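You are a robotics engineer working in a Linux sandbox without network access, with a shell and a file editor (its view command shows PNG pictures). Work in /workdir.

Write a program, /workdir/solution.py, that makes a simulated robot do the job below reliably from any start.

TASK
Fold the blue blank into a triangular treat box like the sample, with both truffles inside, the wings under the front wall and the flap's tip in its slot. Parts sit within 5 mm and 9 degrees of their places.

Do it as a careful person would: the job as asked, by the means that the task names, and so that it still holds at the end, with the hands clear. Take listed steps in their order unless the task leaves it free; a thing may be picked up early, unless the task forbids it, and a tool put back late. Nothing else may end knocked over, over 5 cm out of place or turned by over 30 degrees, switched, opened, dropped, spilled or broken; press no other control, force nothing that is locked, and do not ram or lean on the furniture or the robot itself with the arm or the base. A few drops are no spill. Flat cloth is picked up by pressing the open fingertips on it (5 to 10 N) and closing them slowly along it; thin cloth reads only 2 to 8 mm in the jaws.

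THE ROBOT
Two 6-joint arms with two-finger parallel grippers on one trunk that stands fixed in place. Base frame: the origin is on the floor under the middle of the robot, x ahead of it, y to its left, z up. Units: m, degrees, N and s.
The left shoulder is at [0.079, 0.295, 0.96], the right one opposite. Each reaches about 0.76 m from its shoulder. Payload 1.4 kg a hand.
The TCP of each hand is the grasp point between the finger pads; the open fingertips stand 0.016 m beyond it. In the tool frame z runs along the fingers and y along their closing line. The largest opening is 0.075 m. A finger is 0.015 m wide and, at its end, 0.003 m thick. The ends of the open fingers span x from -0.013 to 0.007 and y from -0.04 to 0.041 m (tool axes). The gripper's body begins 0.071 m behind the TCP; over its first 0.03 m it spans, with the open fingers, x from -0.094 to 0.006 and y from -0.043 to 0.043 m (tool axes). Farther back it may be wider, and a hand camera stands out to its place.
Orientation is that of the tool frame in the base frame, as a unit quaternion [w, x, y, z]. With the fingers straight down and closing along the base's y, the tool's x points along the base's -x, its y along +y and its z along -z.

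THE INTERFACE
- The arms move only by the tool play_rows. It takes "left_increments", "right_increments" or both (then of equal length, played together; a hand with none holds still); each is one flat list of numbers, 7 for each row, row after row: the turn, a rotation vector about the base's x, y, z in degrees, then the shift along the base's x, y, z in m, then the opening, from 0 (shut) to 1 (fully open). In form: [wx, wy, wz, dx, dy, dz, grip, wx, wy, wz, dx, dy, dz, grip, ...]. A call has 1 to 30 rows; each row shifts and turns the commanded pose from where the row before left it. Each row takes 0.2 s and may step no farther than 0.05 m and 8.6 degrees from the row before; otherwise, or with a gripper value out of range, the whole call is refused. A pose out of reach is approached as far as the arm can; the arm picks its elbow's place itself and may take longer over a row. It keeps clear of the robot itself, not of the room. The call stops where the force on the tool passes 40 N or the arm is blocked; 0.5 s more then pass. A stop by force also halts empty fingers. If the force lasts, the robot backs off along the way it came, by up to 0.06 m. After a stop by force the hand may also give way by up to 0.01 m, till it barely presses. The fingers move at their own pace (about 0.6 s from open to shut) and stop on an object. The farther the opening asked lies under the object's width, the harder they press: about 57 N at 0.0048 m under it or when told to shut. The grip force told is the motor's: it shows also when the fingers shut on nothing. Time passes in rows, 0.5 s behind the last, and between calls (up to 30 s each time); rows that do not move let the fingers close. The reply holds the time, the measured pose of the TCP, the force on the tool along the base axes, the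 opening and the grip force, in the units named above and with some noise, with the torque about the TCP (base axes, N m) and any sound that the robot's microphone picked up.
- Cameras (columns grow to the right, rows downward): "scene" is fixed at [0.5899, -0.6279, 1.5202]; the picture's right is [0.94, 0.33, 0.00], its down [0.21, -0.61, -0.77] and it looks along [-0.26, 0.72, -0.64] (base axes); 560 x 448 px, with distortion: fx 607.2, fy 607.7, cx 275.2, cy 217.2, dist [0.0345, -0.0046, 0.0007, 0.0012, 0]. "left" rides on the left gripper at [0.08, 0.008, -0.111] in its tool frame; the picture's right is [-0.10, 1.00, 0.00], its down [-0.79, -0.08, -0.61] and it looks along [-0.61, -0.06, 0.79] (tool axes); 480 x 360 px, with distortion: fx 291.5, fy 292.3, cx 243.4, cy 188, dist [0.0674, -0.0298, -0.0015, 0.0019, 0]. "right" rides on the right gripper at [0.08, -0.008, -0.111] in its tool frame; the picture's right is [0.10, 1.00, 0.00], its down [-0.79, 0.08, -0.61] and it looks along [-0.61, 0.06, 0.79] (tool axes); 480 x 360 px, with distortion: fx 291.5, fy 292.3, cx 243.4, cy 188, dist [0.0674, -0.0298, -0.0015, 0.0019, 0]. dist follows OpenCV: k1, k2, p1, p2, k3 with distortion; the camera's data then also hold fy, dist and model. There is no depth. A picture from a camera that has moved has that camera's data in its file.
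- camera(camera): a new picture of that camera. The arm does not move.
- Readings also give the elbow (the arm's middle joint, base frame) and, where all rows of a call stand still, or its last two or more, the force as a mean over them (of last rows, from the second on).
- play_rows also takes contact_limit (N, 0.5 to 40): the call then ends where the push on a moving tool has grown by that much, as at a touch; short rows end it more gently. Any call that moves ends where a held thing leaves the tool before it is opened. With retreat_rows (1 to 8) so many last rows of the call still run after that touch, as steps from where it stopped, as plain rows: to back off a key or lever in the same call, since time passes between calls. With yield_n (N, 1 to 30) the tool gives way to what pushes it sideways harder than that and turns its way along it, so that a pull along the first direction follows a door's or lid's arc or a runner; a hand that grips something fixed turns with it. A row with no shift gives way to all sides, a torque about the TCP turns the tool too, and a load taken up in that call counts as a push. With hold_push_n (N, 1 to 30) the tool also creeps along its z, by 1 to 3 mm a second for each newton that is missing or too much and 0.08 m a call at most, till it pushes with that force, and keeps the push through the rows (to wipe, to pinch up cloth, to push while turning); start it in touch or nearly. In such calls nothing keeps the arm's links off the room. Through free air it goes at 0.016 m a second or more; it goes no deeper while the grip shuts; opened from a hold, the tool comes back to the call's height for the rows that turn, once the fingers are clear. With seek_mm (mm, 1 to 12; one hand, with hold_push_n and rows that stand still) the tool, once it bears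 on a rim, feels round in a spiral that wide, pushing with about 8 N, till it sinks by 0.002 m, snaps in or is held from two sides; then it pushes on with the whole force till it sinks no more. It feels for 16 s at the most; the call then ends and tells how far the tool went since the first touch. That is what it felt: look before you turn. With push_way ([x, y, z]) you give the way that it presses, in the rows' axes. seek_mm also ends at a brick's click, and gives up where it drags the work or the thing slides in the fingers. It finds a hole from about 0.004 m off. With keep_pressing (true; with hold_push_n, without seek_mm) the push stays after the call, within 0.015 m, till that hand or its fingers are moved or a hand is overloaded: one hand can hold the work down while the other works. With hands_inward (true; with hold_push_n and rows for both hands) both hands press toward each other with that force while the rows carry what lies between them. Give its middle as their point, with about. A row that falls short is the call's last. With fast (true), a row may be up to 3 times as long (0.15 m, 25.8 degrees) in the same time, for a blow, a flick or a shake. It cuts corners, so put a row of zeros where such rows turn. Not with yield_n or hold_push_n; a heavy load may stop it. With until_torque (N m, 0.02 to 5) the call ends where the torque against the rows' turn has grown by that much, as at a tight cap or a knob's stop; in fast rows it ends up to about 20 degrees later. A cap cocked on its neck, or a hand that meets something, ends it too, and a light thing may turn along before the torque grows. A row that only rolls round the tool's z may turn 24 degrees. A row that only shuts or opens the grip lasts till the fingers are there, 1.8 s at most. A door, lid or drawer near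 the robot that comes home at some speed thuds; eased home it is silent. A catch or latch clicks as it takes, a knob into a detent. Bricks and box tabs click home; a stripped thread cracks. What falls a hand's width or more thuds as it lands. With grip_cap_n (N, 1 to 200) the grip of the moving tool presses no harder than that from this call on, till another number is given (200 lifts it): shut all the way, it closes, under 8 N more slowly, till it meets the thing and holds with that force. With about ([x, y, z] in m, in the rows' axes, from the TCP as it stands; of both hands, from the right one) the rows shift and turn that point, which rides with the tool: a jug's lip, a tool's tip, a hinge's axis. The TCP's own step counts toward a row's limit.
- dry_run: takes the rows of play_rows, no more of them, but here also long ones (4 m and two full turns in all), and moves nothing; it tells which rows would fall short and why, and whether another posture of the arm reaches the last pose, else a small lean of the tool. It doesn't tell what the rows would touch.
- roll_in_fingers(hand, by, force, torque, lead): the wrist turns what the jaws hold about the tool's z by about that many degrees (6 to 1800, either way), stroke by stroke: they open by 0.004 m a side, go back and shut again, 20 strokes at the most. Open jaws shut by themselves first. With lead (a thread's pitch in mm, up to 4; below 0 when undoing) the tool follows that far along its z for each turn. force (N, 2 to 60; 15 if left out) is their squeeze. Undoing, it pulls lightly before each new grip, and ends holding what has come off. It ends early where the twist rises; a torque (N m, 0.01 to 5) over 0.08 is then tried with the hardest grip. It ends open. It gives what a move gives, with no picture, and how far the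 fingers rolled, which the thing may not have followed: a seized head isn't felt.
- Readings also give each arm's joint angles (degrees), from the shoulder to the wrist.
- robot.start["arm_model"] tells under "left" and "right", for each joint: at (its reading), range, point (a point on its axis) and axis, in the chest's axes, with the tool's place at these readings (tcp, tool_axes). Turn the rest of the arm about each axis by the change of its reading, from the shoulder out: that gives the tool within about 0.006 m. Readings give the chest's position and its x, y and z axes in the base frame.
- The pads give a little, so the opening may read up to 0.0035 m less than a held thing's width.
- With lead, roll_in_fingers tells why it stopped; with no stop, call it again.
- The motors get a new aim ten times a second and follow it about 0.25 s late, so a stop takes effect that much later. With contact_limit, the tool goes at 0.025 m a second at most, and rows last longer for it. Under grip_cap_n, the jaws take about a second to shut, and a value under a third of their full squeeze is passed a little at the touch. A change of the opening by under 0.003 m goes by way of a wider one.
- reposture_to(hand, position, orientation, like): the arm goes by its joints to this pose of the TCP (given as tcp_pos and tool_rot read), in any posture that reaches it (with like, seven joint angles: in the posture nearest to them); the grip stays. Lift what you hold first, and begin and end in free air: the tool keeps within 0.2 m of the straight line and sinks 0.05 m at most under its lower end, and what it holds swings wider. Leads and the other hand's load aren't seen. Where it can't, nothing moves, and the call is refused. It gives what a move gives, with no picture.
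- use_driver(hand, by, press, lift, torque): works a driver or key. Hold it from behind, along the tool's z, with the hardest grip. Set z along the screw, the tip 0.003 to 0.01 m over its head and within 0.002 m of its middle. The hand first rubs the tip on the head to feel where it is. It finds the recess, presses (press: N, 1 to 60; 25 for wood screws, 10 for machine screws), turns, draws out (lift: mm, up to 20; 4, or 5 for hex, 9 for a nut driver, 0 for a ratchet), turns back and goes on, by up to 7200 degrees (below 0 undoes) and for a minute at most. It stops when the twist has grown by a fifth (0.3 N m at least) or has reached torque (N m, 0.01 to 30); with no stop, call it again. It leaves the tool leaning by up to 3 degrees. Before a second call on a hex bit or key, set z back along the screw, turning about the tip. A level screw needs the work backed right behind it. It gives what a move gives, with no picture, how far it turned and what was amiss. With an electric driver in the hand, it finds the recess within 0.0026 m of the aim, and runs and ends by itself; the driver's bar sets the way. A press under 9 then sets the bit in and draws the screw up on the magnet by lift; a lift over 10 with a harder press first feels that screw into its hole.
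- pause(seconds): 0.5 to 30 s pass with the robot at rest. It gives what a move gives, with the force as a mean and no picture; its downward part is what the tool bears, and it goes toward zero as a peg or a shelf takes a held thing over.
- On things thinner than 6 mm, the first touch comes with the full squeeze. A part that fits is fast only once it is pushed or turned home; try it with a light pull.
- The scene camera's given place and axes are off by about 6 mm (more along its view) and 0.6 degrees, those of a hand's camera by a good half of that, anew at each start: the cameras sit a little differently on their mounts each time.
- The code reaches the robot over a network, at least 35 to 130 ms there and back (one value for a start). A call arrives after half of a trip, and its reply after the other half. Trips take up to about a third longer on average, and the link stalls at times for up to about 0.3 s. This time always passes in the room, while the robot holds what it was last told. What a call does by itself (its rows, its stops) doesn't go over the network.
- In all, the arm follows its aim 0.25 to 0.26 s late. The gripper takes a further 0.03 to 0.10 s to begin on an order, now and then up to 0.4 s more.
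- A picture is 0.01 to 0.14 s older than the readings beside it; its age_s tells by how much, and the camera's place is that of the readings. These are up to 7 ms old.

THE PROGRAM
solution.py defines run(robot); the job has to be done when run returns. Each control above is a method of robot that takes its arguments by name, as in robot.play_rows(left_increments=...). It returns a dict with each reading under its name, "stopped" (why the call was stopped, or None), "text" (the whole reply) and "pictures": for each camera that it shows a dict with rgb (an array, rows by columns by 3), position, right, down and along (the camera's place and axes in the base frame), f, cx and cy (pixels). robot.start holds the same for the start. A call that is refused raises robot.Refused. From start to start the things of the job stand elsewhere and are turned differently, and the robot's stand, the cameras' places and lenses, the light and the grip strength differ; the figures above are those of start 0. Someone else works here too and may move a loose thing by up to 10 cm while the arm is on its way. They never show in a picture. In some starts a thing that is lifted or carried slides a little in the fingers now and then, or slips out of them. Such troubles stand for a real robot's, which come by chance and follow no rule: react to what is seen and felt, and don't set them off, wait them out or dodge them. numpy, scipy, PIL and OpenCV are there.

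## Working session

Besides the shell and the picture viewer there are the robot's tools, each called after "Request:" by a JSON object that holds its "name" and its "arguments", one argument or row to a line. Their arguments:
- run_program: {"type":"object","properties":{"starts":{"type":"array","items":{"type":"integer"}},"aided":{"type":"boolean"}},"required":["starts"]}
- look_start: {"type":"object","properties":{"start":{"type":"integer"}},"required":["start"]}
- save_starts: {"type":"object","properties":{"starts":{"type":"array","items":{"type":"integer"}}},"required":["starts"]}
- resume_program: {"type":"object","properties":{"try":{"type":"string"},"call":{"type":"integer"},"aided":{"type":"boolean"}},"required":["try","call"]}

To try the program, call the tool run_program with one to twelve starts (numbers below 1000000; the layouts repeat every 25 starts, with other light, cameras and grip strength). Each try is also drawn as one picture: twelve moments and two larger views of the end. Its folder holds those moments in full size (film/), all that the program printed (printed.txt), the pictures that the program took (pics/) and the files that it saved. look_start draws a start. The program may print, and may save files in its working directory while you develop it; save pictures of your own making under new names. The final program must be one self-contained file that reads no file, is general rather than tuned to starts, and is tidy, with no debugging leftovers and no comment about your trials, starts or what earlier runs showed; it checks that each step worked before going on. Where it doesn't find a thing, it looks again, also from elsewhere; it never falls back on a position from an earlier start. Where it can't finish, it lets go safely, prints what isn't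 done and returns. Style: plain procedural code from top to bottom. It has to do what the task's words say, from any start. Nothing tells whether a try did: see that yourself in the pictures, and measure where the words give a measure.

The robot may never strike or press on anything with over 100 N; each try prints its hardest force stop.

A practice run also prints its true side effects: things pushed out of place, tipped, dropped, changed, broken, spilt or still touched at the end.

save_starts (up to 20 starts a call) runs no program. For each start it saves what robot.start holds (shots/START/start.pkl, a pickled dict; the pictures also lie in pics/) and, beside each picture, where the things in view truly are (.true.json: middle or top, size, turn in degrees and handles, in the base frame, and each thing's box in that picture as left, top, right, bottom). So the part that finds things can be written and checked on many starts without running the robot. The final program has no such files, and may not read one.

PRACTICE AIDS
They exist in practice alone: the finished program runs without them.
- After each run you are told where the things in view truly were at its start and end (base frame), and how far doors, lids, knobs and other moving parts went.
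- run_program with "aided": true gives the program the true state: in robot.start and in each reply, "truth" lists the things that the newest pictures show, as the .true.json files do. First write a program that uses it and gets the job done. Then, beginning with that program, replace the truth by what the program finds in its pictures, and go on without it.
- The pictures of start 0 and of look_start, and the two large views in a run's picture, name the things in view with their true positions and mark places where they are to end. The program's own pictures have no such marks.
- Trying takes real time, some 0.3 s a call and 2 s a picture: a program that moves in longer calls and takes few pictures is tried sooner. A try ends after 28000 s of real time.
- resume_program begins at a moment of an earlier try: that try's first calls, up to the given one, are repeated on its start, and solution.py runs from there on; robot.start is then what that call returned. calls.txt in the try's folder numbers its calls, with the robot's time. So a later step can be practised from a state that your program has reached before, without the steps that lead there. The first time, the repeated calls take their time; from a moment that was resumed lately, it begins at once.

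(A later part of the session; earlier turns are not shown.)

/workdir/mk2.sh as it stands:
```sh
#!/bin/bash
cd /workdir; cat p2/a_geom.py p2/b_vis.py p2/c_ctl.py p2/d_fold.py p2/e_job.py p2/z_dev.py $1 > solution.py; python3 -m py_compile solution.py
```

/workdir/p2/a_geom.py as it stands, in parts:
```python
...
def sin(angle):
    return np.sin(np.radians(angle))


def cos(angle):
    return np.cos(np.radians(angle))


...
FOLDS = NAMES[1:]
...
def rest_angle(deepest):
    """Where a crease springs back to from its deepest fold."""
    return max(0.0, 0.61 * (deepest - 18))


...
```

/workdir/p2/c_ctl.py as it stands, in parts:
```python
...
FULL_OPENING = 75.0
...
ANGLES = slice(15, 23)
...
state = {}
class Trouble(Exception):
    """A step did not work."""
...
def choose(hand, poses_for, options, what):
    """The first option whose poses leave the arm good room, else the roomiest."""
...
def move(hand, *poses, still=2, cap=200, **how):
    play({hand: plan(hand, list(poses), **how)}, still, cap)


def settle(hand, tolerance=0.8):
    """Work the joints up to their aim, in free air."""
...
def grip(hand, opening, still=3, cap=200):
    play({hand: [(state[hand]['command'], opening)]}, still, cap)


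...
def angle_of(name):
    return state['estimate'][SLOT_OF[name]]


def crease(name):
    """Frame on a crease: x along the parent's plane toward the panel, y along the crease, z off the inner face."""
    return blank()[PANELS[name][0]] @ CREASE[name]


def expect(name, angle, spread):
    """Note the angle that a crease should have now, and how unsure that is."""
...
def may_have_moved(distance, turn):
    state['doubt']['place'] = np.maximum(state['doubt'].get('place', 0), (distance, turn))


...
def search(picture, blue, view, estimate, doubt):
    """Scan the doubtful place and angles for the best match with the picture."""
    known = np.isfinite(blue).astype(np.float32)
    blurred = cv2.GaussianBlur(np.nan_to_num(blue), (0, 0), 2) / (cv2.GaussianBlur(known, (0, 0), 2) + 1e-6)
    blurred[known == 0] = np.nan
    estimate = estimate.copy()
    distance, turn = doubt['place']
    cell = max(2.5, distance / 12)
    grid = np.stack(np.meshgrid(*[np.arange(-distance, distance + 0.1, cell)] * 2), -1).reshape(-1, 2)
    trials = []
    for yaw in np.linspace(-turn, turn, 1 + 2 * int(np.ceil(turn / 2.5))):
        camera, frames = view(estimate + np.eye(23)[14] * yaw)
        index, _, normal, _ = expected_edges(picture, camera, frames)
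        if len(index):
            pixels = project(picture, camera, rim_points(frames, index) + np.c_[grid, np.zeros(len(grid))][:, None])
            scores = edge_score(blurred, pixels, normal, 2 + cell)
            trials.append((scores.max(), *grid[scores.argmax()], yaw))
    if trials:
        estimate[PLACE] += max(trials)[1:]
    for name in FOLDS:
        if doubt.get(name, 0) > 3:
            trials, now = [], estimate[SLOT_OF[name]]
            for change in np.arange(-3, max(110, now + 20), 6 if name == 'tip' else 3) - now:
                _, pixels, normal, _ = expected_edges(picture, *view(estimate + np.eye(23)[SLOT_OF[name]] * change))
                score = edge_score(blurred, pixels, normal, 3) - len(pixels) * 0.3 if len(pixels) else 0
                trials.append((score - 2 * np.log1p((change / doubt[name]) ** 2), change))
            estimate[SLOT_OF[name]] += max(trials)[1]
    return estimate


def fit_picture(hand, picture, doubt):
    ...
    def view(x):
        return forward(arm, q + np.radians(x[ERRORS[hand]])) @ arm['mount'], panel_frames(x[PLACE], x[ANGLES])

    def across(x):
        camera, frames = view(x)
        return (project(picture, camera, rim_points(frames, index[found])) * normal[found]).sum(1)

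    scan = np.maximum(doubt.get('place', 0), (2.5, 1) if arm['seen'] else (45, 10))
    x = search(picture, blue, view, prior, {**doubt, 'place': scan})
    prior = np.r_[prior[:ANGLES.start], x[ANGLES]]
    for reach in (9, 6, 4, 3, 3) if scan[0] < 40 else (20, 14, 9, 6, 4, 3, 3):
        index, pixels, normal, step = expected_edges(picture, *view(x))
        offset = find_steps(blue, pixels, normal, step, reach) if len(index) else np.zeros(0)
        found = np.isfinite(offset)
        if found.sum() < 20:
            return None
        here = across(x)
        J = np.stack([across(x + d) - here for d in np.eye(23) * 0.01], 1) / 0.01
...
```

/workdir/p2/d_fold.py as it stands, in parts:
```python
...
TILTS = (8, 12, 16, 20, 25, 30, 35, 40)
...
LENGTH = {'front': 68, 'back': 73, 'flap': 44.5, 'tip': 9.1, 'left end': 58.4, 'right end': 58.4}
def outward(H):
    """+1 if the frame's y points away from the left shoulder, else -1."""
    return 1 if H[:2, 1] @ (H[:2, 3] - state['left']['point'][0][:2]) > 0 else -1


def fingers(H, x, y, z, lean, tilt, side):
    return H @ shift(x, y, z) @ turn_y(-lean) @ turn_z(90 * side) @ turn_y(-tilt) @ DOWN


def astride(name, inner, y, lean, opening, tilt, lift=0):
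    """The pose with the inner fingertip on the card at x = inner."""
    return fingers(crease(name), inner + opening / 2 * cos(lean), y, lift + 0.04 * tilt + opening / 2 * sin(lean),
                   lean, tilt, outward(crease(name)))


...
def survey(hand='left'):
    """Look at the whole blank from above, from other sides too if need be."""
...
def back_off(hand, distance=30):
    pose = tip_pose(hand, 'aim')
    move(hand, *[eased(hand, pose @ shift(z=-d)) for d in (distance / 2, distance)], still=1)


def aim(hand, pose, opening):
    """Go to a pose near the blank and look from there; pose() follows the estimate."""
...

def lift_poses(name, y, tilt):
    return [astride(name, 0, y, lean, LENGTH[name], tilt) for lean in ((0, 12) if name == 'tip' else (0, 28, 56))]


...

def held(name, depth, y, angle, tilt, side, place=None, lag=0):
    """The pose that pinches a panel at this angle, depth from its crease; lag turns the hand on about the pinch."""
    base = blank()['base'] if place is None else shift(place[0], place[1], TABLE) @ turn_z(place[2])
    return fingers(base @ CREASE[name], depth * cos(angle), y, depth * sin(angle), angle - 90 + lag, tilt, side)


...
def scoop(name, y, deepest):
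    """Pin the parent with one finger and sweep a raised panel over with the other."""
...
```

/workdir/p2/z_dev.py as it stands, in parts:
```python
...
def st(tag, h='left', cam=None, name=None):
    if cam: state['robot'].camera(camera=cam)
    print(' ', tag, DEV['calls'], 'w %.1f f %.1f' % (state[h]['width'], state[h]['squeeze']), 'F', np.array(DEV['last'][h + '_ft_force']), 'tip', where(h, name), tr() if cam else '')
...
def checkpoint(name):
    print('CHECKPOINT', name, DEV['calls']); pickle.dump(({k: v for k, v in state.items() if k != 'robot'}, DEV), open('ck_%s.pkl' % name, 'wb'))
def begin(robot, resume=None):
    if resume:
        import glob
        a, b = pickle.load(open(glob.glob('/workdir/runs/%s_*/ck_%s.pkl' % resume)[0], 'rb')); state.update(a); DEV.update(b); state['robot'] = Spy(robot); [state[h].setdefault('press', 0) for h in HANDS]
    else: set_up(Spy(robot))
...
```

Request:
{"name": "run_program", "arguments": {
  "starts": [2,6,19,22],
  "aided": true
}}

```text
start 2: the program ran to its end; ended at 127 s after 88 calls; force stops 0; side effects: none; picture: runs/048_start2/film.png
truly, at the start (base frame, m): blue box blank middle [0.497, 0.161, 0.751], turned -24.0 degrees; gold truffle middle [0.423, -0.058, 0.764], turned -75.0 degrees; gold truffle middle [0.436, -0.099, 0.764], turned -81.0 degrees; ruler middle [0.42, -0.48, 0.751], turned -10.0 degrees; finished sample box middle [0.509, 0.51, 0.782], turned -70.0 degrees; kitchen scale tare button middle [0.604, -0.515, 0.769], slid to -0.0 (shut 0.0, open 0.002); blue box blank left end middle [0.434, 0.189, 0.751], turned to 0.0 degrees (shut 90.0, open 0.0); blue box blank left wing middle [0.411, 0.171, 0.751], turned to 0.0 degrees (shut 90.0, open 0.0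); blue box blank tip middle [0.561, 0.303, 0.751], turned to 0.0 degrees (shut 90.0, open 0.0); blue box blank flap middle [0.548, 0.274, 0.751], turned to 0.0 degrees (shut 120.0, open 0.0); long blue card offcut middle [0.611, 0.471, 0.75], its own corners [[0.585, 0.523, 0.75], [0.61, 0.433, 0.75], [0.636, 0.456, 0.75], [0.636, 0.456, 0.75]], 100% lying open; blue box blank back middle [0.526, 0.226, 0.751], turned to 0.0 degrees (shut 120.0, open 0.0)
truly, at the end (base frame, m): blue box blank middle [0.498, 0.165, 0.751], turned -23.0 degrees; gold truffle middle [0.423, -0.058, 0.764], turned -75.0 degrees; blue box blank flap middle [0.547, 0.279, 0.751], turned to 0.1 degrees (shut 120.0, open 0.0); blue box blank tip middle [0.559, 0.308, 0.751], turned to 1.0 degrees (shut 90.0, open 0.0); blue box blank back middle [0.526, 0.231, 0.751], turned to -0.2 degrees (shut 120.0, open 0.0); taped front base flap of the blue box middle [0.699, 0.261, 0.77], turned to 0.1 degrees (shut 90.0, open 0.0); base of the mint box middle [0.673, 0.193, 0.774], turned to -0.0 degrees (shut 0.0, open 19.0); back base flap of the blue box middle [0.699, 0.294, 0.754], turned to -0.1 degrees (shut 90.0, open 0.0); blue box blank right end middle [0.562, 0.138, 0.751], turned to -0.0 degrees (shut 90.0, open 0.0); left side of the mint box middle [0.706, 0.206, 0.766], turned to 0.0 degrees (shut 0.0, open 19.0); right base tab of the blue box middle [0.725, 0.255, 0.774], turned to 90.0 degrees (shut 90.0, open 0.0); blue box blank left end middle [0.434, 0.193, 0.751], turned to 0.0 degrees (shut 90.0, open 0.0); front of the mint box middle [0.696, 0.171, 0.78], turned to -0.0 degrees (shut 0.0, open 19.0); blue box blank right wing middle [0.564, 0.109, 0.751], turned to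 -0.0 degrees (shut 90.0, open 0.0); left back gusset of the mint box middle [0.722, 0.196, 0.75], turned to 0.1 degrees (shut 0.0, open -90.0); lid flap of the mint box middle [0.709, 0.167, 0.77], turned to -0.0 degrees (shut 0.0, open 130.0)
truly, parts that move: kitchen scale tare button slides from 0 (shut) to 2 (open) mm: -0 at the start, -0 to -0 on the way, -0 at the end; blue box blank left end turns from 90 (shut) to 0 (open) degrees: 0 at the start, 0 to 0 on the way, 0 at the end; blue box blank left wing turns from 90 (shut) to 0 (open) degrees: 0 at the start, 0 to 0 on the way, 0 at the end; blue box blank tip turns from 90 (shut) to 0 (open) degrees: 0 at the start, -0.2 to 2 on the way, 1 at the end; blue box blank flap turns from 120 (shut) to 0 (open) degrees: 0 at the start, 0 to 0.3 on the way, 0.1 at the end; blue box blank back turns from 120 (shut) to 0 (open) degrees: 0 at the start, -0.2 to 0 on the way, -0.2 at the end; blue box blank right end turns from 90 (shut) to 0 (open) degrees: 0 at the start, 0 to 0 on the way, -0 at the end; blue box blank right wing turns from 90 (shut) to 0 (open) degrees: 0 at the start, 0 to 0 on the way, -0 at the end
ue 135/135  j [ 1.5 -1.1  0.7] [491 159 -24] T 497 161 -24  
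  down -0.5 0.47 14 w 54.0 f 0.0 F [-0.4  0.4 23. ] tip [-16.2  -0.6  -4.1] 
  down -0.8 0.15 15 w 54.0 f 0.0 F [-6.4  0.1 15.8] tip [-14.5   0.1  -2.6] 
  caught 16 w 47.6 f 5.4 F [ 6.7  0.1 17.2] tip [-18.   -1.2  -2.4] 
  caught 17 w 47.6 f 4.9 F [ 4.3  1.6 15.2] tip [-18.2  -1.   -2.2] 
  leaned 19 w 36.1 f 0.1 F [ 3.3  1.3 17. ] tip [-24.6  -1.    0.8] T 498 163 -24 
Ll 23 True 95/95  j [ 0.6  0.5 -0.2] [491 159 -24] T 497 162 -24  
TRY [5, 10]
Ll 25 True 133/133  j [ 0.3 -1.   0. ] [490 159 -24] T 497 162 -24  
  down -0.5 0.03 31 w 54.1 f 0.0 F [ 4.8 -0.2 21.9] tip [-16.2   1.4  -4.6] 
  caught 32 w 48.5 f 7.4 F [ 5.1  1.  15.6] tip [-17.6  -1.   -2.2] 
  caught 33 w 48.5 f 7.3 F [-2.   1.6 16.1] tip [-17.7  -0.6  -2.3] 
  leaned 35 w 36.7 f 0.0 F [ 5.6  1.4 17.1] tip [-24.6  -0.9   1. ] T 498 164 -24 
Ll 39 True 98/98  j [-0.1  0.2  0.1] [489 159 -24] T 498 164 -24  ERR tip+4
TRY [4, 5]
Ll 41 True 133/134  j [ 0.3 -0.8  0. ] [489 160 -24] T 498 164 -24  ERR tip+3
  down -0.5 0.35 47 w 53.6 f 0.2 F [-3.8  0.3 19.6] tip [-14.9  -1.7  -3.1] 
  down -0.8 0.31 48 w 53.6 f 0.0 F [ 6.8 -0.2 15.7] tip [-14.4  -1.9  -1.9] 
  down -1.0 0.33 49 w 53.6 f 0.0 F [ 7.1 -0.2 16.6] tip [-14.4  -1.8  -1.9] 
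  down -1.2 -0.08 50 w 53.6 f 0.0 F [-1.5 -0.5 15.4] tip [-14.2  -1.7  -2.1] 
  caught 51 w 48.0 f 4.7 F [ 4.9  1.1 13.9] tip [-17.2  -2.4  -2. ] 
  caught 52 w 47.8 f 4.4 F [ 7.4  0.8 15.2] tip [-16.7  -2.1  -2. ] 
  leaned 54 w 36.7 f 0.1 F [ 3.7  1.3 17. ] tip [-23.3  -2.    1. ] T 499 165 -23 
Ll 58 True 100/100  j [ 0.5 -0.8 -0.1] [489 161 -24] T 498 165 -23  
TRY [5, 10]
Ll 60 True 134/134  j [ 0.3 -0.4  0.2] [488 161 -24] T 498 165 -23  
  down -0.5 0.53 65 w 53.6 f 0.0 F [-0.5  0.8 22.1] tip [-16.1   0.5  -3.4] 
  down -0.9 0.02 66 w 53.6 f 0.0 F [-3.3  0.5 17.1] tip [-14.5   1.1  -2.3] 
  caught 67 w 51.3 f 0.9 F [ 1.1  4.3 14.7] tip [-17.2  -0.5  -2.2] 
  caught 68 w 46.9 f 10.4 F [-3.4  2.2 15.4] tip [-17.3  -0.1  -2.4] 
  leaned 70 w 38.0 f 0.1 F [ 5.1  1.4 16.7] tip [-22.    0.4   1.5] T 499 166 -23 
Ll 74 True 99/101  j [ 0.3 -0.9  0.3] [488 162 -24] T 499 166 -23  ERR tip+20
Ll 76 True 113/114  j [ 0.4 -0.6 -0. ] [488 162 -24] T 499 166 -23  ERR tip+13
  pinned 28 reach 178 82 w 41.0 f 0.0 F [ 0.2  0.2 12.5] tip [-6.9 -0.9  0.1] 
  scooped 84 w 22.1 f 0.1 F [-6.2  1.  10.9] tip [-12.3   0.1   0.2] T 500 168 -23 
Ll 88 True 86/94  j [-0.1  1.4 -0. ] [487 161 -24] T 498 165 -23  ERR tip+44

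start 6: the program ran to its end; ended at 101 s after 72 calls; force stops 0; side effects: none; picture: runs/048_start6/film.png
truly, at the start (base frame, m): blue box blank middle [0.539, 0.097, 0.751], turned -16.0 degrees; gold truffle middle [0.489, -0.094, 0.764], turned -87.0 degrees; gold truffle middle [0.492, -0.152, 0.764], turned -87.0 degrees; blue box blank left wing middle [0.452, 0.094, 0.751], turned to 0.0 degrees (shut 90.0, open 0.0); blue box blank left end middle [0.472, 0.116, 0.751], turned to 0.0 degrees (shut 90.0, open 0.0); truffle dish middle [0.49, -0.123, 0.754], turned -87.0 degrees; blue box blank back middle [0.558, 0.166, 0.751], turned to 0.0 degrees (shut 120.0, open 0.0); blue box blank flap middle [0.572, 0.217, 0.751], turned to 0.0 degrees (shut 120.0, open 0.0); blue box blank front middle [0.52, 0.031, 0.751], turned to 0.0 degrees (shut 120.0, open 0.0); blue box blank tip middle [0.58, 0.247, 0.751], turned to 0.0 degrees (shut 90.0, open 0.0); blue box blank right end middle [0.606, 0.079, 0.751], turned to 0.0 degrees (shut 90.0, open 0.0); blue box blank right wing middle [0.611, 0.05, 0.751], turned to 0.0 degrees (shut 90.0, open 0.0); finished sample box middle [0.562, 0.46, 0.782], turned -88.0 degrees; ruler middle [0.47, -0.53, 0.751], turned -10.0 degrees; base of the mint box middle [0.723, 0.143, 0.774], turned to -0.0 degrees (shut 0.0, open 19.0); front of the mint box middle [0.746, 0.121, 0.78], turned to -0.0 degrees (shut 0.0, open 19.0)
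truly, at the end (base frame, m): blue box blank middle [0.539, 0.099, 0.751], turned -15.0 degrees; gold truffle middle [0.492, -0.152, 0.764], turned -87.0 degrees; blue box blank flap middle [0.572, 0.218, 0.751], turned to 0.1 degrees (shut 120.0, open 0.0); blue box blank tip middle [0.58, 0.249, 0.751], turned to -0.1 degrees (shut 90.0, open 0.0); blue box blank back middle [0.558, 0.167, 0.751], turned to -0.0 degrees (shut 120.0, open 0.0); blue box blank right end middle [0.606, 0.081, 0.751], turned to 0.0 degrees (shut 90.0, open 0.0); base of the mint box middle [0.723, 0.143, 0.774], turned to -0.0 degrees (shut 0.0, open 19.0); blue box blank left end middle [0.472, 0.117, 0.751], turned to 0.1 degrees (shut 90.0, open 0.0); taped front base flap of the blue box middle [0.749, 0.211, 0.77], turned to 0.1 degrees (shut 90.0, open 0.0); back base flap of the blue box middle [0.749, 0.244, 0.754], turned to -0.1 degrees (shut 90.0, open 0.0); blue box blank right wing middle [0.611, 0.052, 0.751], turned to -0.0 degrees (shut 90.0, open 0.0); left side of the mint box middle [0.756, 0.156, 0.766], turned to 0.0 degrees (shut 0.0, open 19.0); front of the mint box middle [0.746, 0.121, 0.78], turned to -0.0 degrees (shut 0.0, open 19.0); right base tab of the blue box middle [0.775, 0.204, 0.774], turned to 90.0 degrees (shut 90.0, open 0.0); blue box blank left wing middle [0.452, 0.095, 0.751], turned to -0.0 degrees (shut 90.0, open 0.0); left base tab of the blue box middle [0.775, 0.25, 0.767], turned to 90.2 degrees (shut 90.0, open 0.0)
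truly, parts that move: blue box blank left wing turns from 90 (shut) to 0 (open) degrees: 0 at the start, 0 to 0 on the way, -0 at the end; blue box blank left end turns from 90 (shut) to 0 (open) degrees: 0 at the start, 0 to 0.1 on the way, 0.1 at the end; blue box blank back turns from 120 (shut) to 0 (open) degrees: 0 at the start, -0.2 to 0 on the way, -0 at the end; blue box blank flap turns from 120 (shut) to 0 (open) degrees: 0 at the start, 0 to 0.3 on the way, 0.1 at the end; blue box blank front turns from 120 (shut) to 0 (open) degrees: 0 at the start, 0 to 0 on the way, 0 at the end; blue box blank tip turns from 90 (shut) to 0 (open) degrees: 0 at the start, -0.1 to 3.5 on the way, -0.1 at the end; blue box blank right end turns from 90 (shut) to 0 (open) degrees: 0 at the start, 0 to 0.1 on the way, 0 at the end; blue box blank right wing turns from 90 (shut) to 0 (open) degrees: 0 at the start, 0 to 0 on the way, -0 at the end
Ll 2 True 139/139  j [-9.3 -8.2 -4.6] [529  94 -14] T 539 97 -16  
Ll 4 True 147/147  j [-0.3 -0.2 -0.8] [528  94 -15] T 539 97 -16  
Ll 6 True 137/137  j [ 1.5 -3.2 -0.8] [528  96 -15] T 539 97 -16  
TRY [4, 5]
Ll 8 True 134/135  j [-2.4 -2.   1. ] [528  96 -16] T 539 97 -16  
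  down -0.5 0.26 14 w 54.0 f 0.0 F [ 6.3 -0.2 18.7] tip [-14.8   3.7  -5.1] 
  caught 15 w 48.3 f 7.9 F [-2.1  2.2 14.2] tip [-17.6   4.1  -4. ] 
  caught 16 w 41.0 f 8.2 F [-6.6  2.6 13.2] tip [-15.3   3.7  -3.4] 
  leaned 18 w 35.7 f 0.1 F [ 6.2 -0.7 16.4] tip [-19.8   4.2  -0.1] T 539 98 -16 
Ll 22 True 109/109  j [0.5 3.4 1.5] [527  94 -16] T 539 97 -16  ERR tip+5
TRY [5, 10]
Ll 24 True 137/137  j [-1.4 -2.7 -1. ] [526  95 -16] T 539 97 -16  ERR tip+4
  down -0.5 0.40 30 w 53.6 f 0.1 F [ 6.  -0.6 22.1] tip [-15.6   2.3  -7.3] 
  down -0.8 0.02 31 w 54.0 f 0.0 F [-7.9  0.1 13.4] tip [-15.3   1.9  -4. ] 
  caught 32 w 48.6 f 9.2 F [ 3.1  0.3 14.9] tip [-17.7   1.   -3.9] 
  caught 33 w 39.5 f 10.7 F [ 2.2  1.  14.2] tip [-15.2   2.2  -3.7] 
  leaned 35 w 36.9 f 0.0 F [ 5.4 -0.3 16.2] tip [-18.3   2.4   0.2] T 538 97 -15 
Ll 39 True 95/96  j [2.1 3.  0.6] [524  93 -16] T 538 97 -15  
TRY [4, 5]
Ll 41 True 142/142  j [ 0.4 -2.3  0.1] [523  94 -16] T 538 97 -15  
  down -0.5 0.50 47 w 54.0 f 0.0 F [-3.3  0.8 16.3] tip [-15.2  -0.2  -4. ] 
  down -0.9 0.18 48 w 54.0 f 0.1 F [-3.5  1.2 18.2] tip [-14.9   0.   -4.6] 
  caught 49 w 48.6 f 7.6 F [ 2.3  0.5 15. ] tip [-18.2  -0.4  -2.9] 
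  caught 50 w 48.6 f 7.5 F [-2.3  0.7 18. ] tip [-17.1  -0.   -4.2] 
  leaned 52 w 36.9 f 0.0 F [ 7. -1. 17.] tip [-24.6  -0.2  -0.2] T 538 98 -15 
Ll 56 True 101/102  j [0.3 0.8 0.8] [523  93 -16] T 538 98 -15  
TRY [5, 10]
Ll 58 True 139/139  j [ 0.2 -1.7 -0.5] [523  94 -16] T 538 98 -15  
  down -0.5 0.23 64 w 53.6 f 0.0 F [-1.7  0.  19.2] tip [-15.    1.3  -4.8] 
  caught 65 w 50.2 f 15.3 F [ 5.5  1.1 17.1] tip [-18.    1.   -3.2] 
  caught 66 w 50.2 f 6.1 F [ 0.5  1.8 15.4] tip [-18.2   1.4  -2.9] 
  leaned 68 w 37.2 f 0.1 F [ 6.9 -0.6 16.3] tip [-25.8   1.8  -0.1] T 539 99 -15 
Ll 72 True 102/103  j [-0.1  0.4  0.8] [523  94 -16] T 539 99 -15  ERR tip+4

start 19: the program ran to its end; ended at 110 s after 75 calls; force stops 0; side effects: none; picture: runs/048_start19/film.png
truly, at the start (base frame, m): blue box blank middle [0.496, 0.051, 0.751], turned -17.0 degrees; gold truffle middle [0.51, -0.156, 0.764], turned -83.0 degrees; gold truffle middle [0.505, -0.204, 0.764], turned -127.0 degrees; blue box blank left wing middle [0.409, 0.051, 0.751], turned to 0.0 degrees (shut 90.0, open 0.0); blue box blank left end middle [0.43, 0.072, 0.751], turned to 0.0 degrees (shut 90.0, open 0.0); truffle dish middle [0.513, -0.184, 0.754], turned -83.0 degrees; blue box blank front middle [0.475, -0.015, 0.751], turned to 0.0 degrees (shut 120.0, open 0.0); blue box blank back middle [0.517, 0.119, 0.751], turned to 0.0 degrees (shut 120.0, open 0.0); blue box blank flap middle [0.532, 0.17, 0.751], turned to 0.0 degrees (shut 120.0, open 0.0); blue box blank tip middle [0.542, 0.2, 0.751], turned to 0.0 degrees (shut 90.0, open 0.0); blue box blank right end middle [0.562, 0.031, 0.751], turned to 0.0 degrees (shut 90.0, open 0.0); blue box blank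 right wing middle [0.566, 0.002, 0.751], turned to 0.0 degrees (shut 90.0, open 0.0); finished sample box middle [0.491, 0.404, 0.782], turned -68.0 degrees
truly, at the end (base frame, m): blue box blank middle [0.495, 0.055, 0.751], turned -16.0 degrees; gold truffle middle [0.51, -0.156, 0.764], turned -83.0 degrees; gold truffle middle [0.505, -0.204, 0.764], turned -127.0 degrees; blue box blank flap middle [0.53, 0.174, 0.751], turned to 0.0 degrees (shut 120.0, open 0.0); blue box blank tip middle [0.539, 0.204, 0.751], turned to 0.2 degrees (shut 90.0, open 0.0); blue box blank back middle [0.515, 0.123, 0.751], turned to 0.0 degrees (shut 120.0, open 0.0); blue box blank right end middle [0.561, 0.036, 0.751], turned to 0.0 degrees (shut 90.0, open 0.0); blue box blank left end middle [0.428, 0.075, 0.751], turned to -0.0 degrees (shut 90.0, open 0.0); blue box blank right wing middle [0.566, 0.006, 0.751], turned to -0.0 degrees (shut 90.0, open 0.0); blue box blank left wing middle [0.408, 0.053, 0.751], turned to -0.0 degrees (shut 90.0, open 0.0); base of the mint box middle [0.723, 0.093, 0.774], turned to -0.0 degrees (shut 0.0, open 19.0); blue box blank front middle [0.475, -0.011, 0.751], turned to -0.0 degrees (shut 120.0, open 0.0); taped front base flap of the blue box middle [0.749, 0.161, 0.77], turned to 0.1 degrees (shut 90.0, open 0.0); back base flap of the blue box middle [0.749, 0.194, 0.754], turned to -0.1 degrees (shut 90.0, open 0.0); right side of the mint box middle [0.727, 0.058, 0.766], turned to 0.0 degrees (shut 0.0, open 19.0); front of the mint box middle [0.746, 0.071, 0.78], turned to -0.0 degrees (shut 0.0, open 19.0)
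truly, parts that move: blue box blank left wing turns from 90 (shut) to 0 (open) degrees: 0 at the start, 0 to 0 on the way, -0 at the end; blue box blank left end turns from 90 (shut) to 0 (open) degrees: 0 at the start, 0 to 0 on the way, -0 at the end; blue box blank front turns from 120 (shut) to 0 (open) degrees: 0 at the start, -0.1 to 0 on the way, -0 at the end; blue box blank back turns from 120 (shut) to 0 (open) degrees: 0 at the start, -0.1 to 0 on the way, 0 at the end; blue box blank flap turns from 120 (shut) to 0 (open) degrees: 0 at the start, 0 to 0.3 on the way, 0 at the end; blue box blank tip turns from 90 (shut) to 0 (open) degrees: 0 at the start, 0 to 3.4 on the way, 0.2 at the end; blue box blank right end turns from 90 (shut) to 0 (open) degrees: 0 at the start, 0 to 0 on the way, 0 at the end; blue box blank right wing turns from 90 (shut) to 0 (open) degrees: 0 at the start, 0 to 0 on the way, -0 at the end
Ll 2 True 116/116  j [-4.9 -3.2  1.5] [505  49 -18] T 496 51 -17  
Ll 4 True 127/128  j [0.3 2.9 0.7] [504  49 -17] T 496 51 -17  
Ll 6 True 128/128  j [-0.7 -2.7 -0.8] [505  50 -18] T 496 51 -17  
TRY [5, 10]
Ll 8 True 139/139  j [ 0.8 -1.   0.6] [505  50 -18] T 496 51 -17  
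  down -0.5 0.60 14 w 53.8 f 0.0 F [-1.5  1.1 22.4] tip [-14.3   0.   -2.3] 
  down -1.0 0.44 15 w 53.8 f 0.0 F [-5.4  1.4 19.5] tip [-15.1  -0.1  -1.9] 
  down -1.3 0.20 16 w 53.8 f 0.1 F [ 3.6  0.1 17.1] tip [-15.7  -0.3  -1.3] 
  caught 17 w 49.1 f 11.6 F [-5.7  2.3 19.5] tip [-16.9  -0.4  -2.1] 
  caught 18 w 47.0 f 4.6 F [-1.8  2.2 21.6] tip [-16.   -0.2  -1.9] 
  leaned 20 w 38.0 f 0.0 F [ 4.5 -0.3 19.3] tip [-21.8  -0.4   1.9] T 496 53 -17 
Ll 24 True 94/97  j [-0.1  1.4  0.4] [505  49 -18] T 496 53 -17  
TRY [4, 5]
Ll 26 True 139/139  j [ 0.3 -2.1 -0.5] [504  50 -18] T 496 53 -17  
  down -0.5 0.78 32 w 53.6 f 0.1 F [-2.6  1.6 22.4] tip [-15.8   0.7  -2.3] 
  down -1.1 0.06 33 w 53.6 f 0.1 F [-5.7  1.6 20.2] tip [-14.1   0.6  -2. ] 
  caught 34 w 49.0 f 10.6 F [ 1.1  1.2 16.5] tip [-16.1   0.2  -1.5] 
  caught 35 w 36.4 f 7.0 F [-1.4  3.1 14.2] tip [-12.5  -0.7  -0.7] 
  leaned 37 w 37.3 f 0.1 F [-5.8  3.8 22.2] tip [-14.1  -0.3   3.6] T 496 52 -17 
Ll 41 True 99/99  j [0.5 3.5 0.3] [503  47 -18] T 495 52 -17  ERR tip+5
TRY [5, 10]
Ll 43 True 143/143  j [ 0.6 -2.7 -0.1] [502  48 -18] T 495 52 -17  ERR tip+4
  down -0.5 0.68 49 w 54.2 f 0.2 F [ 1.   0.7 15.2] tip [-13.8  -1.4  -1.1] 
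  down -1.0 -0.04 50 w 54.2 f 0.1 F [-6.3  2.3 21. ] tip [-14.5  -1.1  -1.7] 
  caught 51 w 49.0 f 6.9 F [-3.   2.2 15.2] tip [-17.2  -1.5  -0.9] 
  caught 52 w 49.0 f 6.1 F [-5.2  2.3 16.6] tip [-17.   -1.7  -1.1] 
  leaned 54 w 37.1 f 0.0 F [-1.7  2.4 16.9] tip [-23.7  -1.3   2.4] T 496 53 -17 
Ll 58 True 94/96  j [1.2 0.8 0. ] [501  48 -18] T 495 53 -17  
TRY [4, 5]
Ll 60 True 139/139  j [ 0.1 -1.9  0.1] [501  49 -18] T 495 53 -17  
  down -0.5 0.77 66 w 53.8 f 0.0 F [-4.4  2.6 22.8] tip [-16.    0.7  -1.8] 
  down -1.1 -0.12 67 w 53.8 f 0.1 F [-0.9  1.  21.6] tip [-13.9   0.8  -1.4] 
  caught 68 w 49.0 f 10.6 F [ 1.2  2.  18.2] tip [-15.7  -0.5  -0.9] 
  caught 69 w 42.1 f 5.1 F [ 1.3  1.9 17.2] tip [-12.9  -0.9  -0.6] 
  leaned 71 w 36.4 f 0.0 F [-2.3  2.6 21.4] tip [-14.2  -0.6   2.9] T 496 56 -17 
Ll 75 True 94/95  j [2.2 0.3 0.2] [500  49 -18] T 495 55 -16  ERR tip+4

start 22: the program ran to its end; ended at 50 s after 34 calls; force stops 0; side effects: none; picture: runs/048_start22/film.png
truly, at the start (base frame, m): blue box blank middle [0.48, 0.201, 0.751], turned -25.0 degrees; gold truffle middle [0.503, -0.043, 0.764], turned -109.0 degrees; gold truffle middle [0.506, -0.092, 0.764], turned 47.0 degrees; blue box blank left wing middle [0.394, 0.211, 0.751], turned to 0.0 degrees (shut 90.0, open 0.0); blue box blank left end middle [0.417, 0.23, 0.751], turned to 0.0 degrees (shut 90.0, open 0.0); ruler middle [0.47, -0.48, 0.751], turned -10.0 degrees; blue box blank front middle [0.452, 0.138, 0.751], turned to 0.0 degrees (shut 120.0, open 0.0); blue box blank back middle [0.51, 0.266, 0.751], turned to 0.0 degrees (shut 120.0, open 0.0); blue box blank right end middle [0.543, 0.173, 0.751], turned to 0.0 degrees (shut 90.0, open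 0.0); blue box blank right wing middle [0.544, 0.143, 0.751], turned to 0.0 degrees (shut 90.0, open 0.0); blue box blank flap middle [0.532, 0.314, 0.751], turned to 0.0 degrees (shut 120.0, open 0.0); blue box blank tip middle [0.545, 0.343, 0.751], turned to 0.0 degrees (shut 90.0, open 0.0); truffle dish middle [0.493, -0.07, 0.754], turned -109.0 degrees; kitchen scale tare button middle [0.654, -0.515, 0.769], slid to -0.0 (shut 0.0, open 0.002)
truly, at the end (base frame, m): blue box blank middle [0.479, 0.201, 0.751], turned -24.0 degrees; gold truffle middle [0.503, -0.043, 0.764], turned -109.0 degrees; gold truffle middle [0.506, -0.092, 0.764], turned 47.0 degrees; blue box blank flap middle [0.531, 0.314, 0.751], turned to 0.0 degrees (shut 120.0, open 0.0); blue box blank tip middle [0.544, 0.342, 0.751], turned to 1.5 degrees (shut 90.0, open 0.0); blue box blank back middle [0.509, 0.266, 0.751], turned to -0.0 degrees (shut 120.0, open 0.0); blue box blank right end middle [0.542, 0.173, 0.751], turned to 0.0 degrees (shut 90.0, open 0.0); blue box blank left end middle [0.416, 0.23, 0.751], turned to 0.8 degrees (shut 90.0, open 0.0); blue box blank right wing middle [0.543, 0.143, 0.751], turned to -0.0 degrees (shut 90.0, open 0.0); blue box blank left wing middle [0.394, 0.211, 0.751], turned to -0.0 degrees (shut 90.0, open 0.0); finished sample box middle [0.501, 0.5, 0.782], turned -94.0 degrees; long blue card offcut middle [0.661, 0.471, 0.75], its own corners [[0.635, 0.523, 0.75], [0.66, 0.432, 0.75], [0.686, 0.456, 0.75], [0.686, 0.456, 0.75]], 100% lying open; blue box blank front middle [0.451, 0.138, 0.751], turned to -0.0 degrees (shut 120.0, open 0.0); back base flap of the blue box middle [0.749, 0.294, 0.754], turned to -0.1 degrees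 (shut 90.0, open 0.0); taped front base flap of the blue box middle [0.749, 0.261, 0.77], turned to 0.1 degrees (shut 90.0, open 0.0); base of the mint box middle [0.723, 0.193, 0.774], turned to -0.0 degrees (shut 0.0, open 19.0)
truly, parts that move: blue box blank left wing turns from 90 (shut) to 0 (open) degrees: 0 at the start, 0 to 0 on the way, -0 at the end; blue box blank left end turns from 90 (shut) to 0 (open) degrees: 0 at the start, 0 to 1 on the way, 0.8 at the end; blue box blank front turns from 120 (shut) to 0 (open) degrees: 0 at the start, 0 to 0 on the way, -0 at the end; blue box blank back turns from 120 (shut) to 0 (open) degrees: 0 at the start, -0.4 to 0 on the way, -0 at the end; blue box blank right end turns from 90 (shut) to 0 (open) degrees: 0 at the start, 0 to 0 on the way, 0 at the end; blue box blank right wing turns from 90 (shut) to 0 (open) degrees: 0 at the start, 0 to 0 on the way, -0 at the end; blue box blank flap turns from 120 (shut) to 0 (open) degrees: 0 at the start, -0.8 to 0.3 on the way, 0 at the end; blue box blank tip turns from 90 (shut) to 0 (open) degrees: 0 at the start, 0 to 3.3 on the way, 1.5 at the end
Ll 2 True 155/156  j [-4.7  6.7 -0. ] [480 205 -24] T 480 201 -25  
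Ll 4 True 153/155  j [-0.5  1.5 -0.2] [480 204 -24] T 480 201 -25  
Ll 6 True 120/120  j [ 0.9 -1.2 -0.3] [480 205 -24] T 480 201 -25  
TRY [5, 10]
Ll 8 True 138/139  j [ 0.7 -1.9  0.2] [479 205 -24] T 480 201 -25  
  down -0.5 0.72 14 w 53.6 f 0.1 F [ 1.2  0.2 21.8] tip [-16.6  -0.3  -2.3] 
  down -1.0 -0.25 15 w 54.0 f 0.2 F [-5.1 -0.9 18.7] tip [-15.3   0.1  -2. ] 
  caught 16 w 49.0 f 10.2 F [ 5.5  1.3 17.3] tip [-18.4  -1.6  -1.5] 
  caught 17 w 40.3 f 3.9 F [3.  0.1 8.8] tip [-15.2  -0.8  -0.4] 
  leaned 19 w 36.4 f 0.1 F [ 5.2  1.4 17.8] tip [-16.6  -0.8   3. ] T 481 203 -25 
Ll 23 True 84/94  j [-0.6  1.5 -0.1] [478 204 -24] T 480 203 -25  ERR tip+54
Ll 25 True 126/126 x2 j [ 1.  -1.5 -0.2] [477 205 -24] T 480 203 -25  ERR tip+11
  pinned 28 reach 178 28 w 40.3 f 0.0 F [ 3.4  0.6 12.8] tip [-7.4 -0.   0.8] 
  scooped 30 w 21.6 f 0.1 F [-6.2 -0.2 10.5] tip [-15.   -0.    0.8] T 481 204 -24 
Ll 34 True 92/104 x2 j [-0.8  2.9  0.4] [476 203 -24] T 479 201 -24  ERR tip+53
```

```bash
cd /workdir
python - <<'E'
import cv2,numpy as np
ims=[cv2.imread('runs/048_start%s.jpg'%k) for k in ('22/fit_023','2/fit_074','22/fit_034')]
cv2.imwrite('a.png',np.hstack([i[:460,300:800] for i in ims]))
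E
```

```text
(no output)
```

View /workdir/a.png

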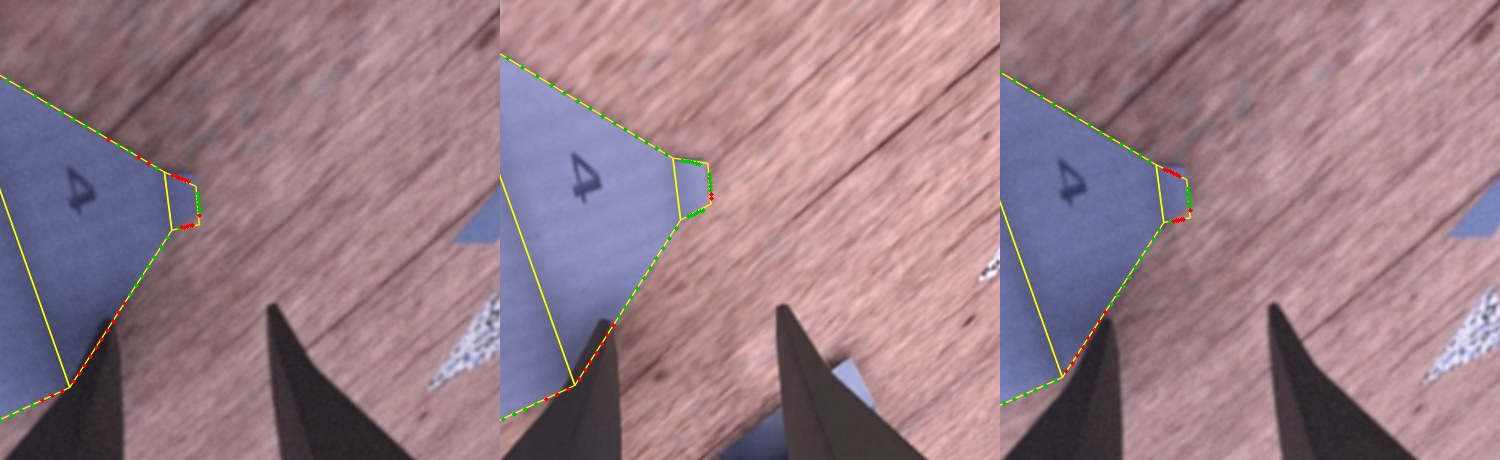

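```bash
cd /workdir && python - <<'E'
s=open('p2/c_ctl.py').read()
s=s.replace('''    x = search(picture, blue, view, prior, {**doubt, 'place': scan})
''','''    unsure = np.hypot(np.sqrt(np.diag(state['covariance'])), drift)[ANGLES]
    x = search(picture, blue, view, prior, dict(zip(FOLDS, unsure), place=scan))
''')
s=s.replace("        if doubt.get(name, 0) > 3:\n            trials, now","        if doubt[name] > 4:\n            trials, now")
open('p2/c_ctl.py','w').write(s)
s=open('p2/d_fold.py').read()
a=s.index("def lift_poses"); b=s.index("def held(")
s=s[:a]+'''def length_of(name):
    """How far a panel's edge lies from its crease; the flap's includes the tip."""
    return LENGTH[name] + (name == 'flap') * LENGTH['tip'] * max(0, cos(angle_of('tip')))


def lift_poses(name, y, tilt):
    return [astride(name, 0, y, lean, length_of(name), tilt) for lean in (0, 28, 56)]


def lift(name, y):
    """First fold of a flat panel: catch its edge against the pinned crease and lean the hand over."""
    length = length_of(name)
    tilt = choose('left', lambda t: lift_poses(name, y, t), TILTS, 'the ' + name)
    opening = min(FULL_OPENING, length + 8)
    inner, lean = length + 3 - opening, -0.5
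    aim('left', lambda: astride(name, inner, y, 0, opening, tilt, 35 + 25 * (name == 'back')), opening)
    move('left', astride(name, inner, y, lean, opening, tilt, 6))
    settle('left')
    for _ in range(7):
        move('left', astride(name, inner, y, lean, opening, tilt), press=20, still=3)
        uneven = state['left']['torque'] @ crease(name)[:3, 1] / (0.01 * opening) - 0.1
        st('down %.1f %.2f' % (lean, uneven), name=name)
        if abs(uneven) < 0.3:
            break
        lean -= np.clip(uneven * 0.75, -0.8, 0.8)
    pressed = astride(name, inner, y, lean, opening, tilt)
    for width, cap in ((opening - 7, 14), (opening - 20, 5)):
        try:
            move('left', pressed, opening=width, press=20, still=2, cap=cap)
        except Slipped:
            move('left', pressed, press=20, cap=cap)
        st('caught', name=name)
    inner, poses = length - 0.5 - state['left']['width'], []
    for angle in np.arange(8, 57, 8):
        x, z = length * cos(angle) - min(inner, 0), length * sin(angle)
        poses.append(astride(name, inner, y, lean + np.degrees(np.arctan2(z, x)), np.hypot(x, z) - max(inner, 0), tilt))
    try:
        move('left', *poses, press=20, turn=8.4, still=0, cap=CAPS[1])
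    except Slipped as e:
        print(e)
    st('leaned', cam='left', name=name)
    grip('left', min(FULL_OPENING, max(length, state['left']['width']) + 8), still=1)
    back_off('left')
    expect(name, rest_angle(angle), 10)
    may_have_moved(8, 4)


CAPS = [5, 10]


def buckle_tip():
    """Pin the back beside the raised flap and squeeze flap and tip lengthwise until the tip's crease gives way."""
    pinned, length = 5, length_of('flap')

    def pose(angle, reach, lift=0):
        x, z = pinned + reach * cos(angle), reach * sin(angle)
        lean = np.degrees(np.arctan2(z, x) - np.arcsin(min(8, z - 1) / np.hypot(x, z)))
        return astride('flap', -pinned, 0, lean, x * cos(lean) + z * sin(lean), tilt, lift)
    first = angle_of('flap')
    tilt = choose('left', lambda t: lift_poses('flap', 0, t)[:2], TILTS, 'the flap')
    aim('left', lambda: pose(first, length + 6, 35), pinned + length + 6)
    first = angle_of('flap')
    move('left', pose(first, length + 6, 6), step=12)
    settle('left')
    move('left', pose(first, length + 6), press=20, still=1)
    move('left', pose(first, length), opening=35, press=20, still=4, cap=3)
    st('touch', cam='left', name='flap')
    try:
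        move('left', *[pose(first + a, length) for a in (8, 16)], press=20, turn=8.4, still=0, cap=5)
        st('raised', cam='left', name='flap')
        for cap in (12, 20):
            move('left', pose(first + 16, 48), press=20, still=4, cap=cap)
            st('cap %d' % cap, cam='left', name='flap')
    except Slipped as e:
        print(e)
    grip('left', 66, still=2)
    back_off('left')
    expect('flap', first, 8)
    may_have_moved(8, 4)


def inspect_tip(expected):
    """Look at the tip from the outer side and, if it stands high, from the inner side too; gives its angle."""
    expect('tip', expected, 25)
    for lean in (-32, 32):
        aim('left', lambda: fingers(crease('tip'), -lean / 2, 15 * outward(crease('tip')), 40, lean - angle_of('flap'), 8,
                                    outward(crease('tip'))), 50)
        if angle_of('tip') < 50:
            break
        state['doubt']['tip'] = 12
    return angle_of('tip')


def fold_tip():
    for _ in range(7):
        if angle_of('tip') >= 86:
            return
        if angle_of('tip') >= 13:
            scoop('tip', 0, 178)
            inspect_tip(95)
        elif angle_of('flap') >= 13:
            buckle_tip()
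            inspect_tip(45)
        else:
            lift('flap', 0)
            inspect_tip(15)
        checkpoint('tip%d' % _)
    raise Trouble('the tip does not fold')


'''+s[b:]
open('p2/d_fold.py','w').write(s)
E
cat > e15.py <<'E'
def run(robot):
    begin(robot, ('041', 'c3'))
    fold_tip()
    lift('flap', 0); survey()
    checkpoint('flap1')
E
./mk2.sh e15.py
```

```text
(no output)
```

Request:
{"name": "resume_program", "arguments": {
  "try": "runs/041_start3",
  "call": 207,
  "aided": true
}}

```text
start 3: the program ran to its end; ended at 472 s after 86 calls; force stops 0; side effects: none; picture: runs/049_start3/film.png
truly, at the start (base frame, m): blue box blank middle [0.49, 0.089, 0.751], turned 5.0 degrees; gold truffle middle [0.424, -0.15, 0.764], turned -84.0 degrees; gold truffle middle [0.43, -0.208, 0.764], turned -84.0 degrees; ruler middle [0.42, -0.58, 0.751], turned -10.0 degrees; finished sample box middle [0.481, 0.365, 0.782], turned -120.0 degrees; blue box blank tip middle [0.476, 0.244, 0.751], turned to 0.0 degrees (shut 90.0, open 0.0); kitchen scale tare button middle [0.604, -0.615, 0.769], slid to -0.0 (shut 0.0, open 0.002); blue box blank flap middle [0.479, 0.213, 0.751], turned to 0.0 degrees (shut 120.0, open 0.0); long blue card offcut middle [0.611, 0.371, 0.75], its own corners [[0.585, 0.423, 0.75], [0.61, 0.332, 0.75], [0.636, 0.356, 0.75], [0.636, 0.356, 0.75]], 100% lying open; blue box blank back middle [0.484, 0.16, 0.751], turned to 0.0 degrees (shut 120.0, open 0.0); kitchen scale middle [0.69, -0.56, 0.759], turned -90.0 degrees; blue box blank left end middle [0.421, 0.083, 0.751], turned to 0.0 degrees (shut 90.0, open 0.0); truffle dish middle [0.427, -0.179, 0.754], turned -84.0 degrees
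truly, at the end (base frame, m): blue box blank middle [0.449, 0.061, 0.751], turned -42.0 degrees; gold truffle middle [0.424, -0.15, 0.764], turned -84.0 degrees; gold truffle middle [0.43, -0.208, 0.764], turned -84.0 degrees; blue box blank right wing middle [0.466, 0.018, 0.78], turned to 68.9 degrees (shut 90.0, open 0.0); blue box blank right end middle [0.487, 0.027, 0.77], turned to 87.6 degrees (shut 90.0, open 0.0); blue box blank left wing middle [0.405, 0.073, 0.78], turned to 73.0 degrees (shut 90.0, open 0.0); blue box blank left end middle [0.411, 0.095, 0.77], turned to 89.1 degrees (shut 90.0, open 0.0); blue box blank front middle [0.403, 0.009, 0.751], turned to 0.9 degrees (shut 120.0, open 0.0); blue box blank back middle [0.496, 0.114, 0.751], turned to -0.1 degrees (shut 120.0, open 0.0); blue box blank flap middle [0.531, 0.153, 0.753], turned to 8.4 degrees (shut 120.0, open 0.0); blue box blank tip middle [0.552, 0.176, 0.756], turned to -20.7 degrees (shut 90.0, open 0.0); right side of the mint box middle [0.677, 0.058, 0.766], turned to 0.0 degrees (shut 0.0, open 19.0); base of the mint box middle [0.673, 0.093, 0.774], turned to -0.0 degrees (shut 0.0, open 19.0); truffle dish middle [0.427, -0.179, 0.754], turned -84.0 degrees; front of the mint box middle [0.696, 0.071, 0.78], turned to -0.0 degrees (shut 0.0, open 19.0); right front gusset of the mint box middle [0.697, 0.045, 0.767], turned to 0.0 degrees (shut 0.0, open -90.0)
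truly, parts that move: blue box blank tip turns from 90 (shut) to 0 (open) degrees: 0 at the start, -140 to 4.8 on the way, -20.7 at the end; kitchen scale tare button slides from 0 (shut) to 2 (open) mm: -0 at the start, -0 to -0 on the way, -0 at the end; blue box blank flap turns from 120 (shut) to 0 (open) degrees: 0 at the start, -0.1 to 37.7 on the way, 8.4 at the end; blue box blank back turns from 120 (shut) to 0 (open) degrees: 0 at the start, -0.6 to 0.6 on the way, -0.1 at the end; blue box blank left end turns from 90 (shut) to 0 (open) degrees: 0 at the start, 0 to 89.2 on the way, 89.1 at the end; blue box blank right wing turns from 90 (shut) to 0 (open) degrees: 69 at the start, 68.9 to 69 on the way, 68.9 at the end; blue box blank right end turns from 90 (shut) to 0 (open) degrees: 91.7 at the start, 87.6 to 91.7 on the way, 87.6 at the end; blue box blank left wing turns from 90 (shut) to 0 (open) degrees: 73.1 at the start, 73 to 73.1 on the way, 73 at the end
.9] tip [22.8 -3.5 12.9] T 479 79 -34 flap=17 tip=-68 Rend=92 Lend=89 Rwing=69 Lwing=73
Ll 247 True 91/106 x2 j [ 0.1 -1.6 -0.3] [480  88 -34] T 478 77 -34 flap=17 tip=-68 Rend=92 Lend=89 Rwing=69 Lwing=73 ERR flap-4 tip+72 Rwing+5 Lwing+8
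CHECKPOINT tip1 247
Ll 249 True 79/97 x2 j [ 0.1 -0.1  0.4] [480  87 -34] T 478 77 -34 flap=17 tip=-68 Rend=92 Lend=89 Rwing=69 Lwing=73 ERR tip+57 Rwing+5 Lwing+8
  touch 257 w 56.6 f 5.3 F [-2.2  1.6 18. ] tip [13.1  4.  -2.4] T 478 78 -35 flap=20 tip=-129 Rend=92 Lend=89 Rwing=69 Lwing=73
  raised 259 w 51.6 f 6.5 F [ 1.5  1.4 18.5] tip [11.2  3.7  3.8] T 478 78 -35 flap=38 tip=-140 Rend=92 Lend=89 Rwing=69 Lwing=73
  cap 12 261 w 46.8 f 7.8 F [-2.9  4.  16.7] tip [13.8  3.5  3.4] T 478 78 -35 flap=37 tip=-140 Rend=92 Lend=89 Rwing=69 Lwing=73
  cap 20 263 w 39.0 f 19.0 F [ 2.4  1.2 18. ] tip [14.7  3.2  3.2] T 476 75 -35 flap=34 tip=-140 Rend=92 Lend=89 Rwing=69 Lwing=73
Ll 267 True 84/86  j [-1.4  6.2 -0.3] [476  84 -35] T 475 72 -35 flap=13 tip=-81 Rend=92 Lend=89 Rwing=69 Lwing=73 ERR flap-7 tip+132 Rwing+5 Lwing+8
Ll 269 True 65/80 x2 j [-1.9  0.5 -0.4] [476  83 -34] T 475 72 -35 flap=13 tip=-81 Rend=92 Lend=89 Rwing=69 Lwing=73 ERR flap-3 tip+183 Rwing+5 Lwing+8
CHECKPOINT tip2 269
Ll 271 True 84/85  j [0.2 0.4 0. ] [477  83 -34] T 475 72 -35 flap=13 tip=-81 Rend=92 Lend=89 Rwing=69 Lwing=73 ERR flap-3 tip+186 Rwing+5 Lwing+8
  down -0.5 -1.13 277 w 52.4 f 0.0 F [-4.3  0.3 21.3] tip [16.3  1.  -2.4] 
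  down 0.3 -1.08 278 w 52.4 f 0.1 F [ 5.2 -1.7 19.2] tip [15.9  0.4 -1.8] 
  down 1.1 -1.01 279 w 52.4 f 0.0 F [ 4.5 -2.6 19.6] tip [15.8  0.5 -2.2] 
  down 1.9 -0.93 280 w 52.4 f 0.1 F [ 0.7 -0.6 17.5] tip [14.9  0.4 -2.4] 
  down 2.6 -0.73 281 w 52.4 f 0.1 F [ 5.6 -0.9 18.9] tip [14.2  0.2 -2.9] 
  down 3.1 -0.68 282 w 52.4 f 0.0 F [ 4.5 -1.9 18.5] tip [14.5  0.3 -3. ] 
  down 3.6 -0.20 283 w 52.4 f 0.1 F [ 3.4 -0.4 17.5] tip [13.8  0.1 -3. ] 
  caught 284 w 46.4 f 3.5 F [ 2.   0.8 15.4] tip [13.5 -0.1 -2.3] 
  caught 285 w 46.4 f 3.3 F [-1.1  1.4 16.9] tip [13.4 -0.  -2.6] 
  leaned 287 w 32.0 f 0.0 F [-3.  -0.4 26.4] tip [-1.4 -0.6  7.8] T 470 72 -38 flap=8 tip=-21 Rend=91 Lend=89 Rwing=69 Lwing=73
Ll 291 False   j [0. 0. 0.] [477  83 -34] T 449 61 -42 flap=8 tip=-21 Rend=88 Lend=89 Rwing=69 Lwing=73 ERR flap+15 tip+126 Rend+4 Rwing+5 Lwing+8
Ll 293 True 116/125  j [13.6 30.7 -1. ] [451  68 -41] T 449 61 -42 flap=8 tip=-21 Rend=88 Lend=89 Rwing=69 Lwing=73 ERR tip+128 Rend+4 Rwing+5 Lwing+8
CHECKPOINT flap1 293
```

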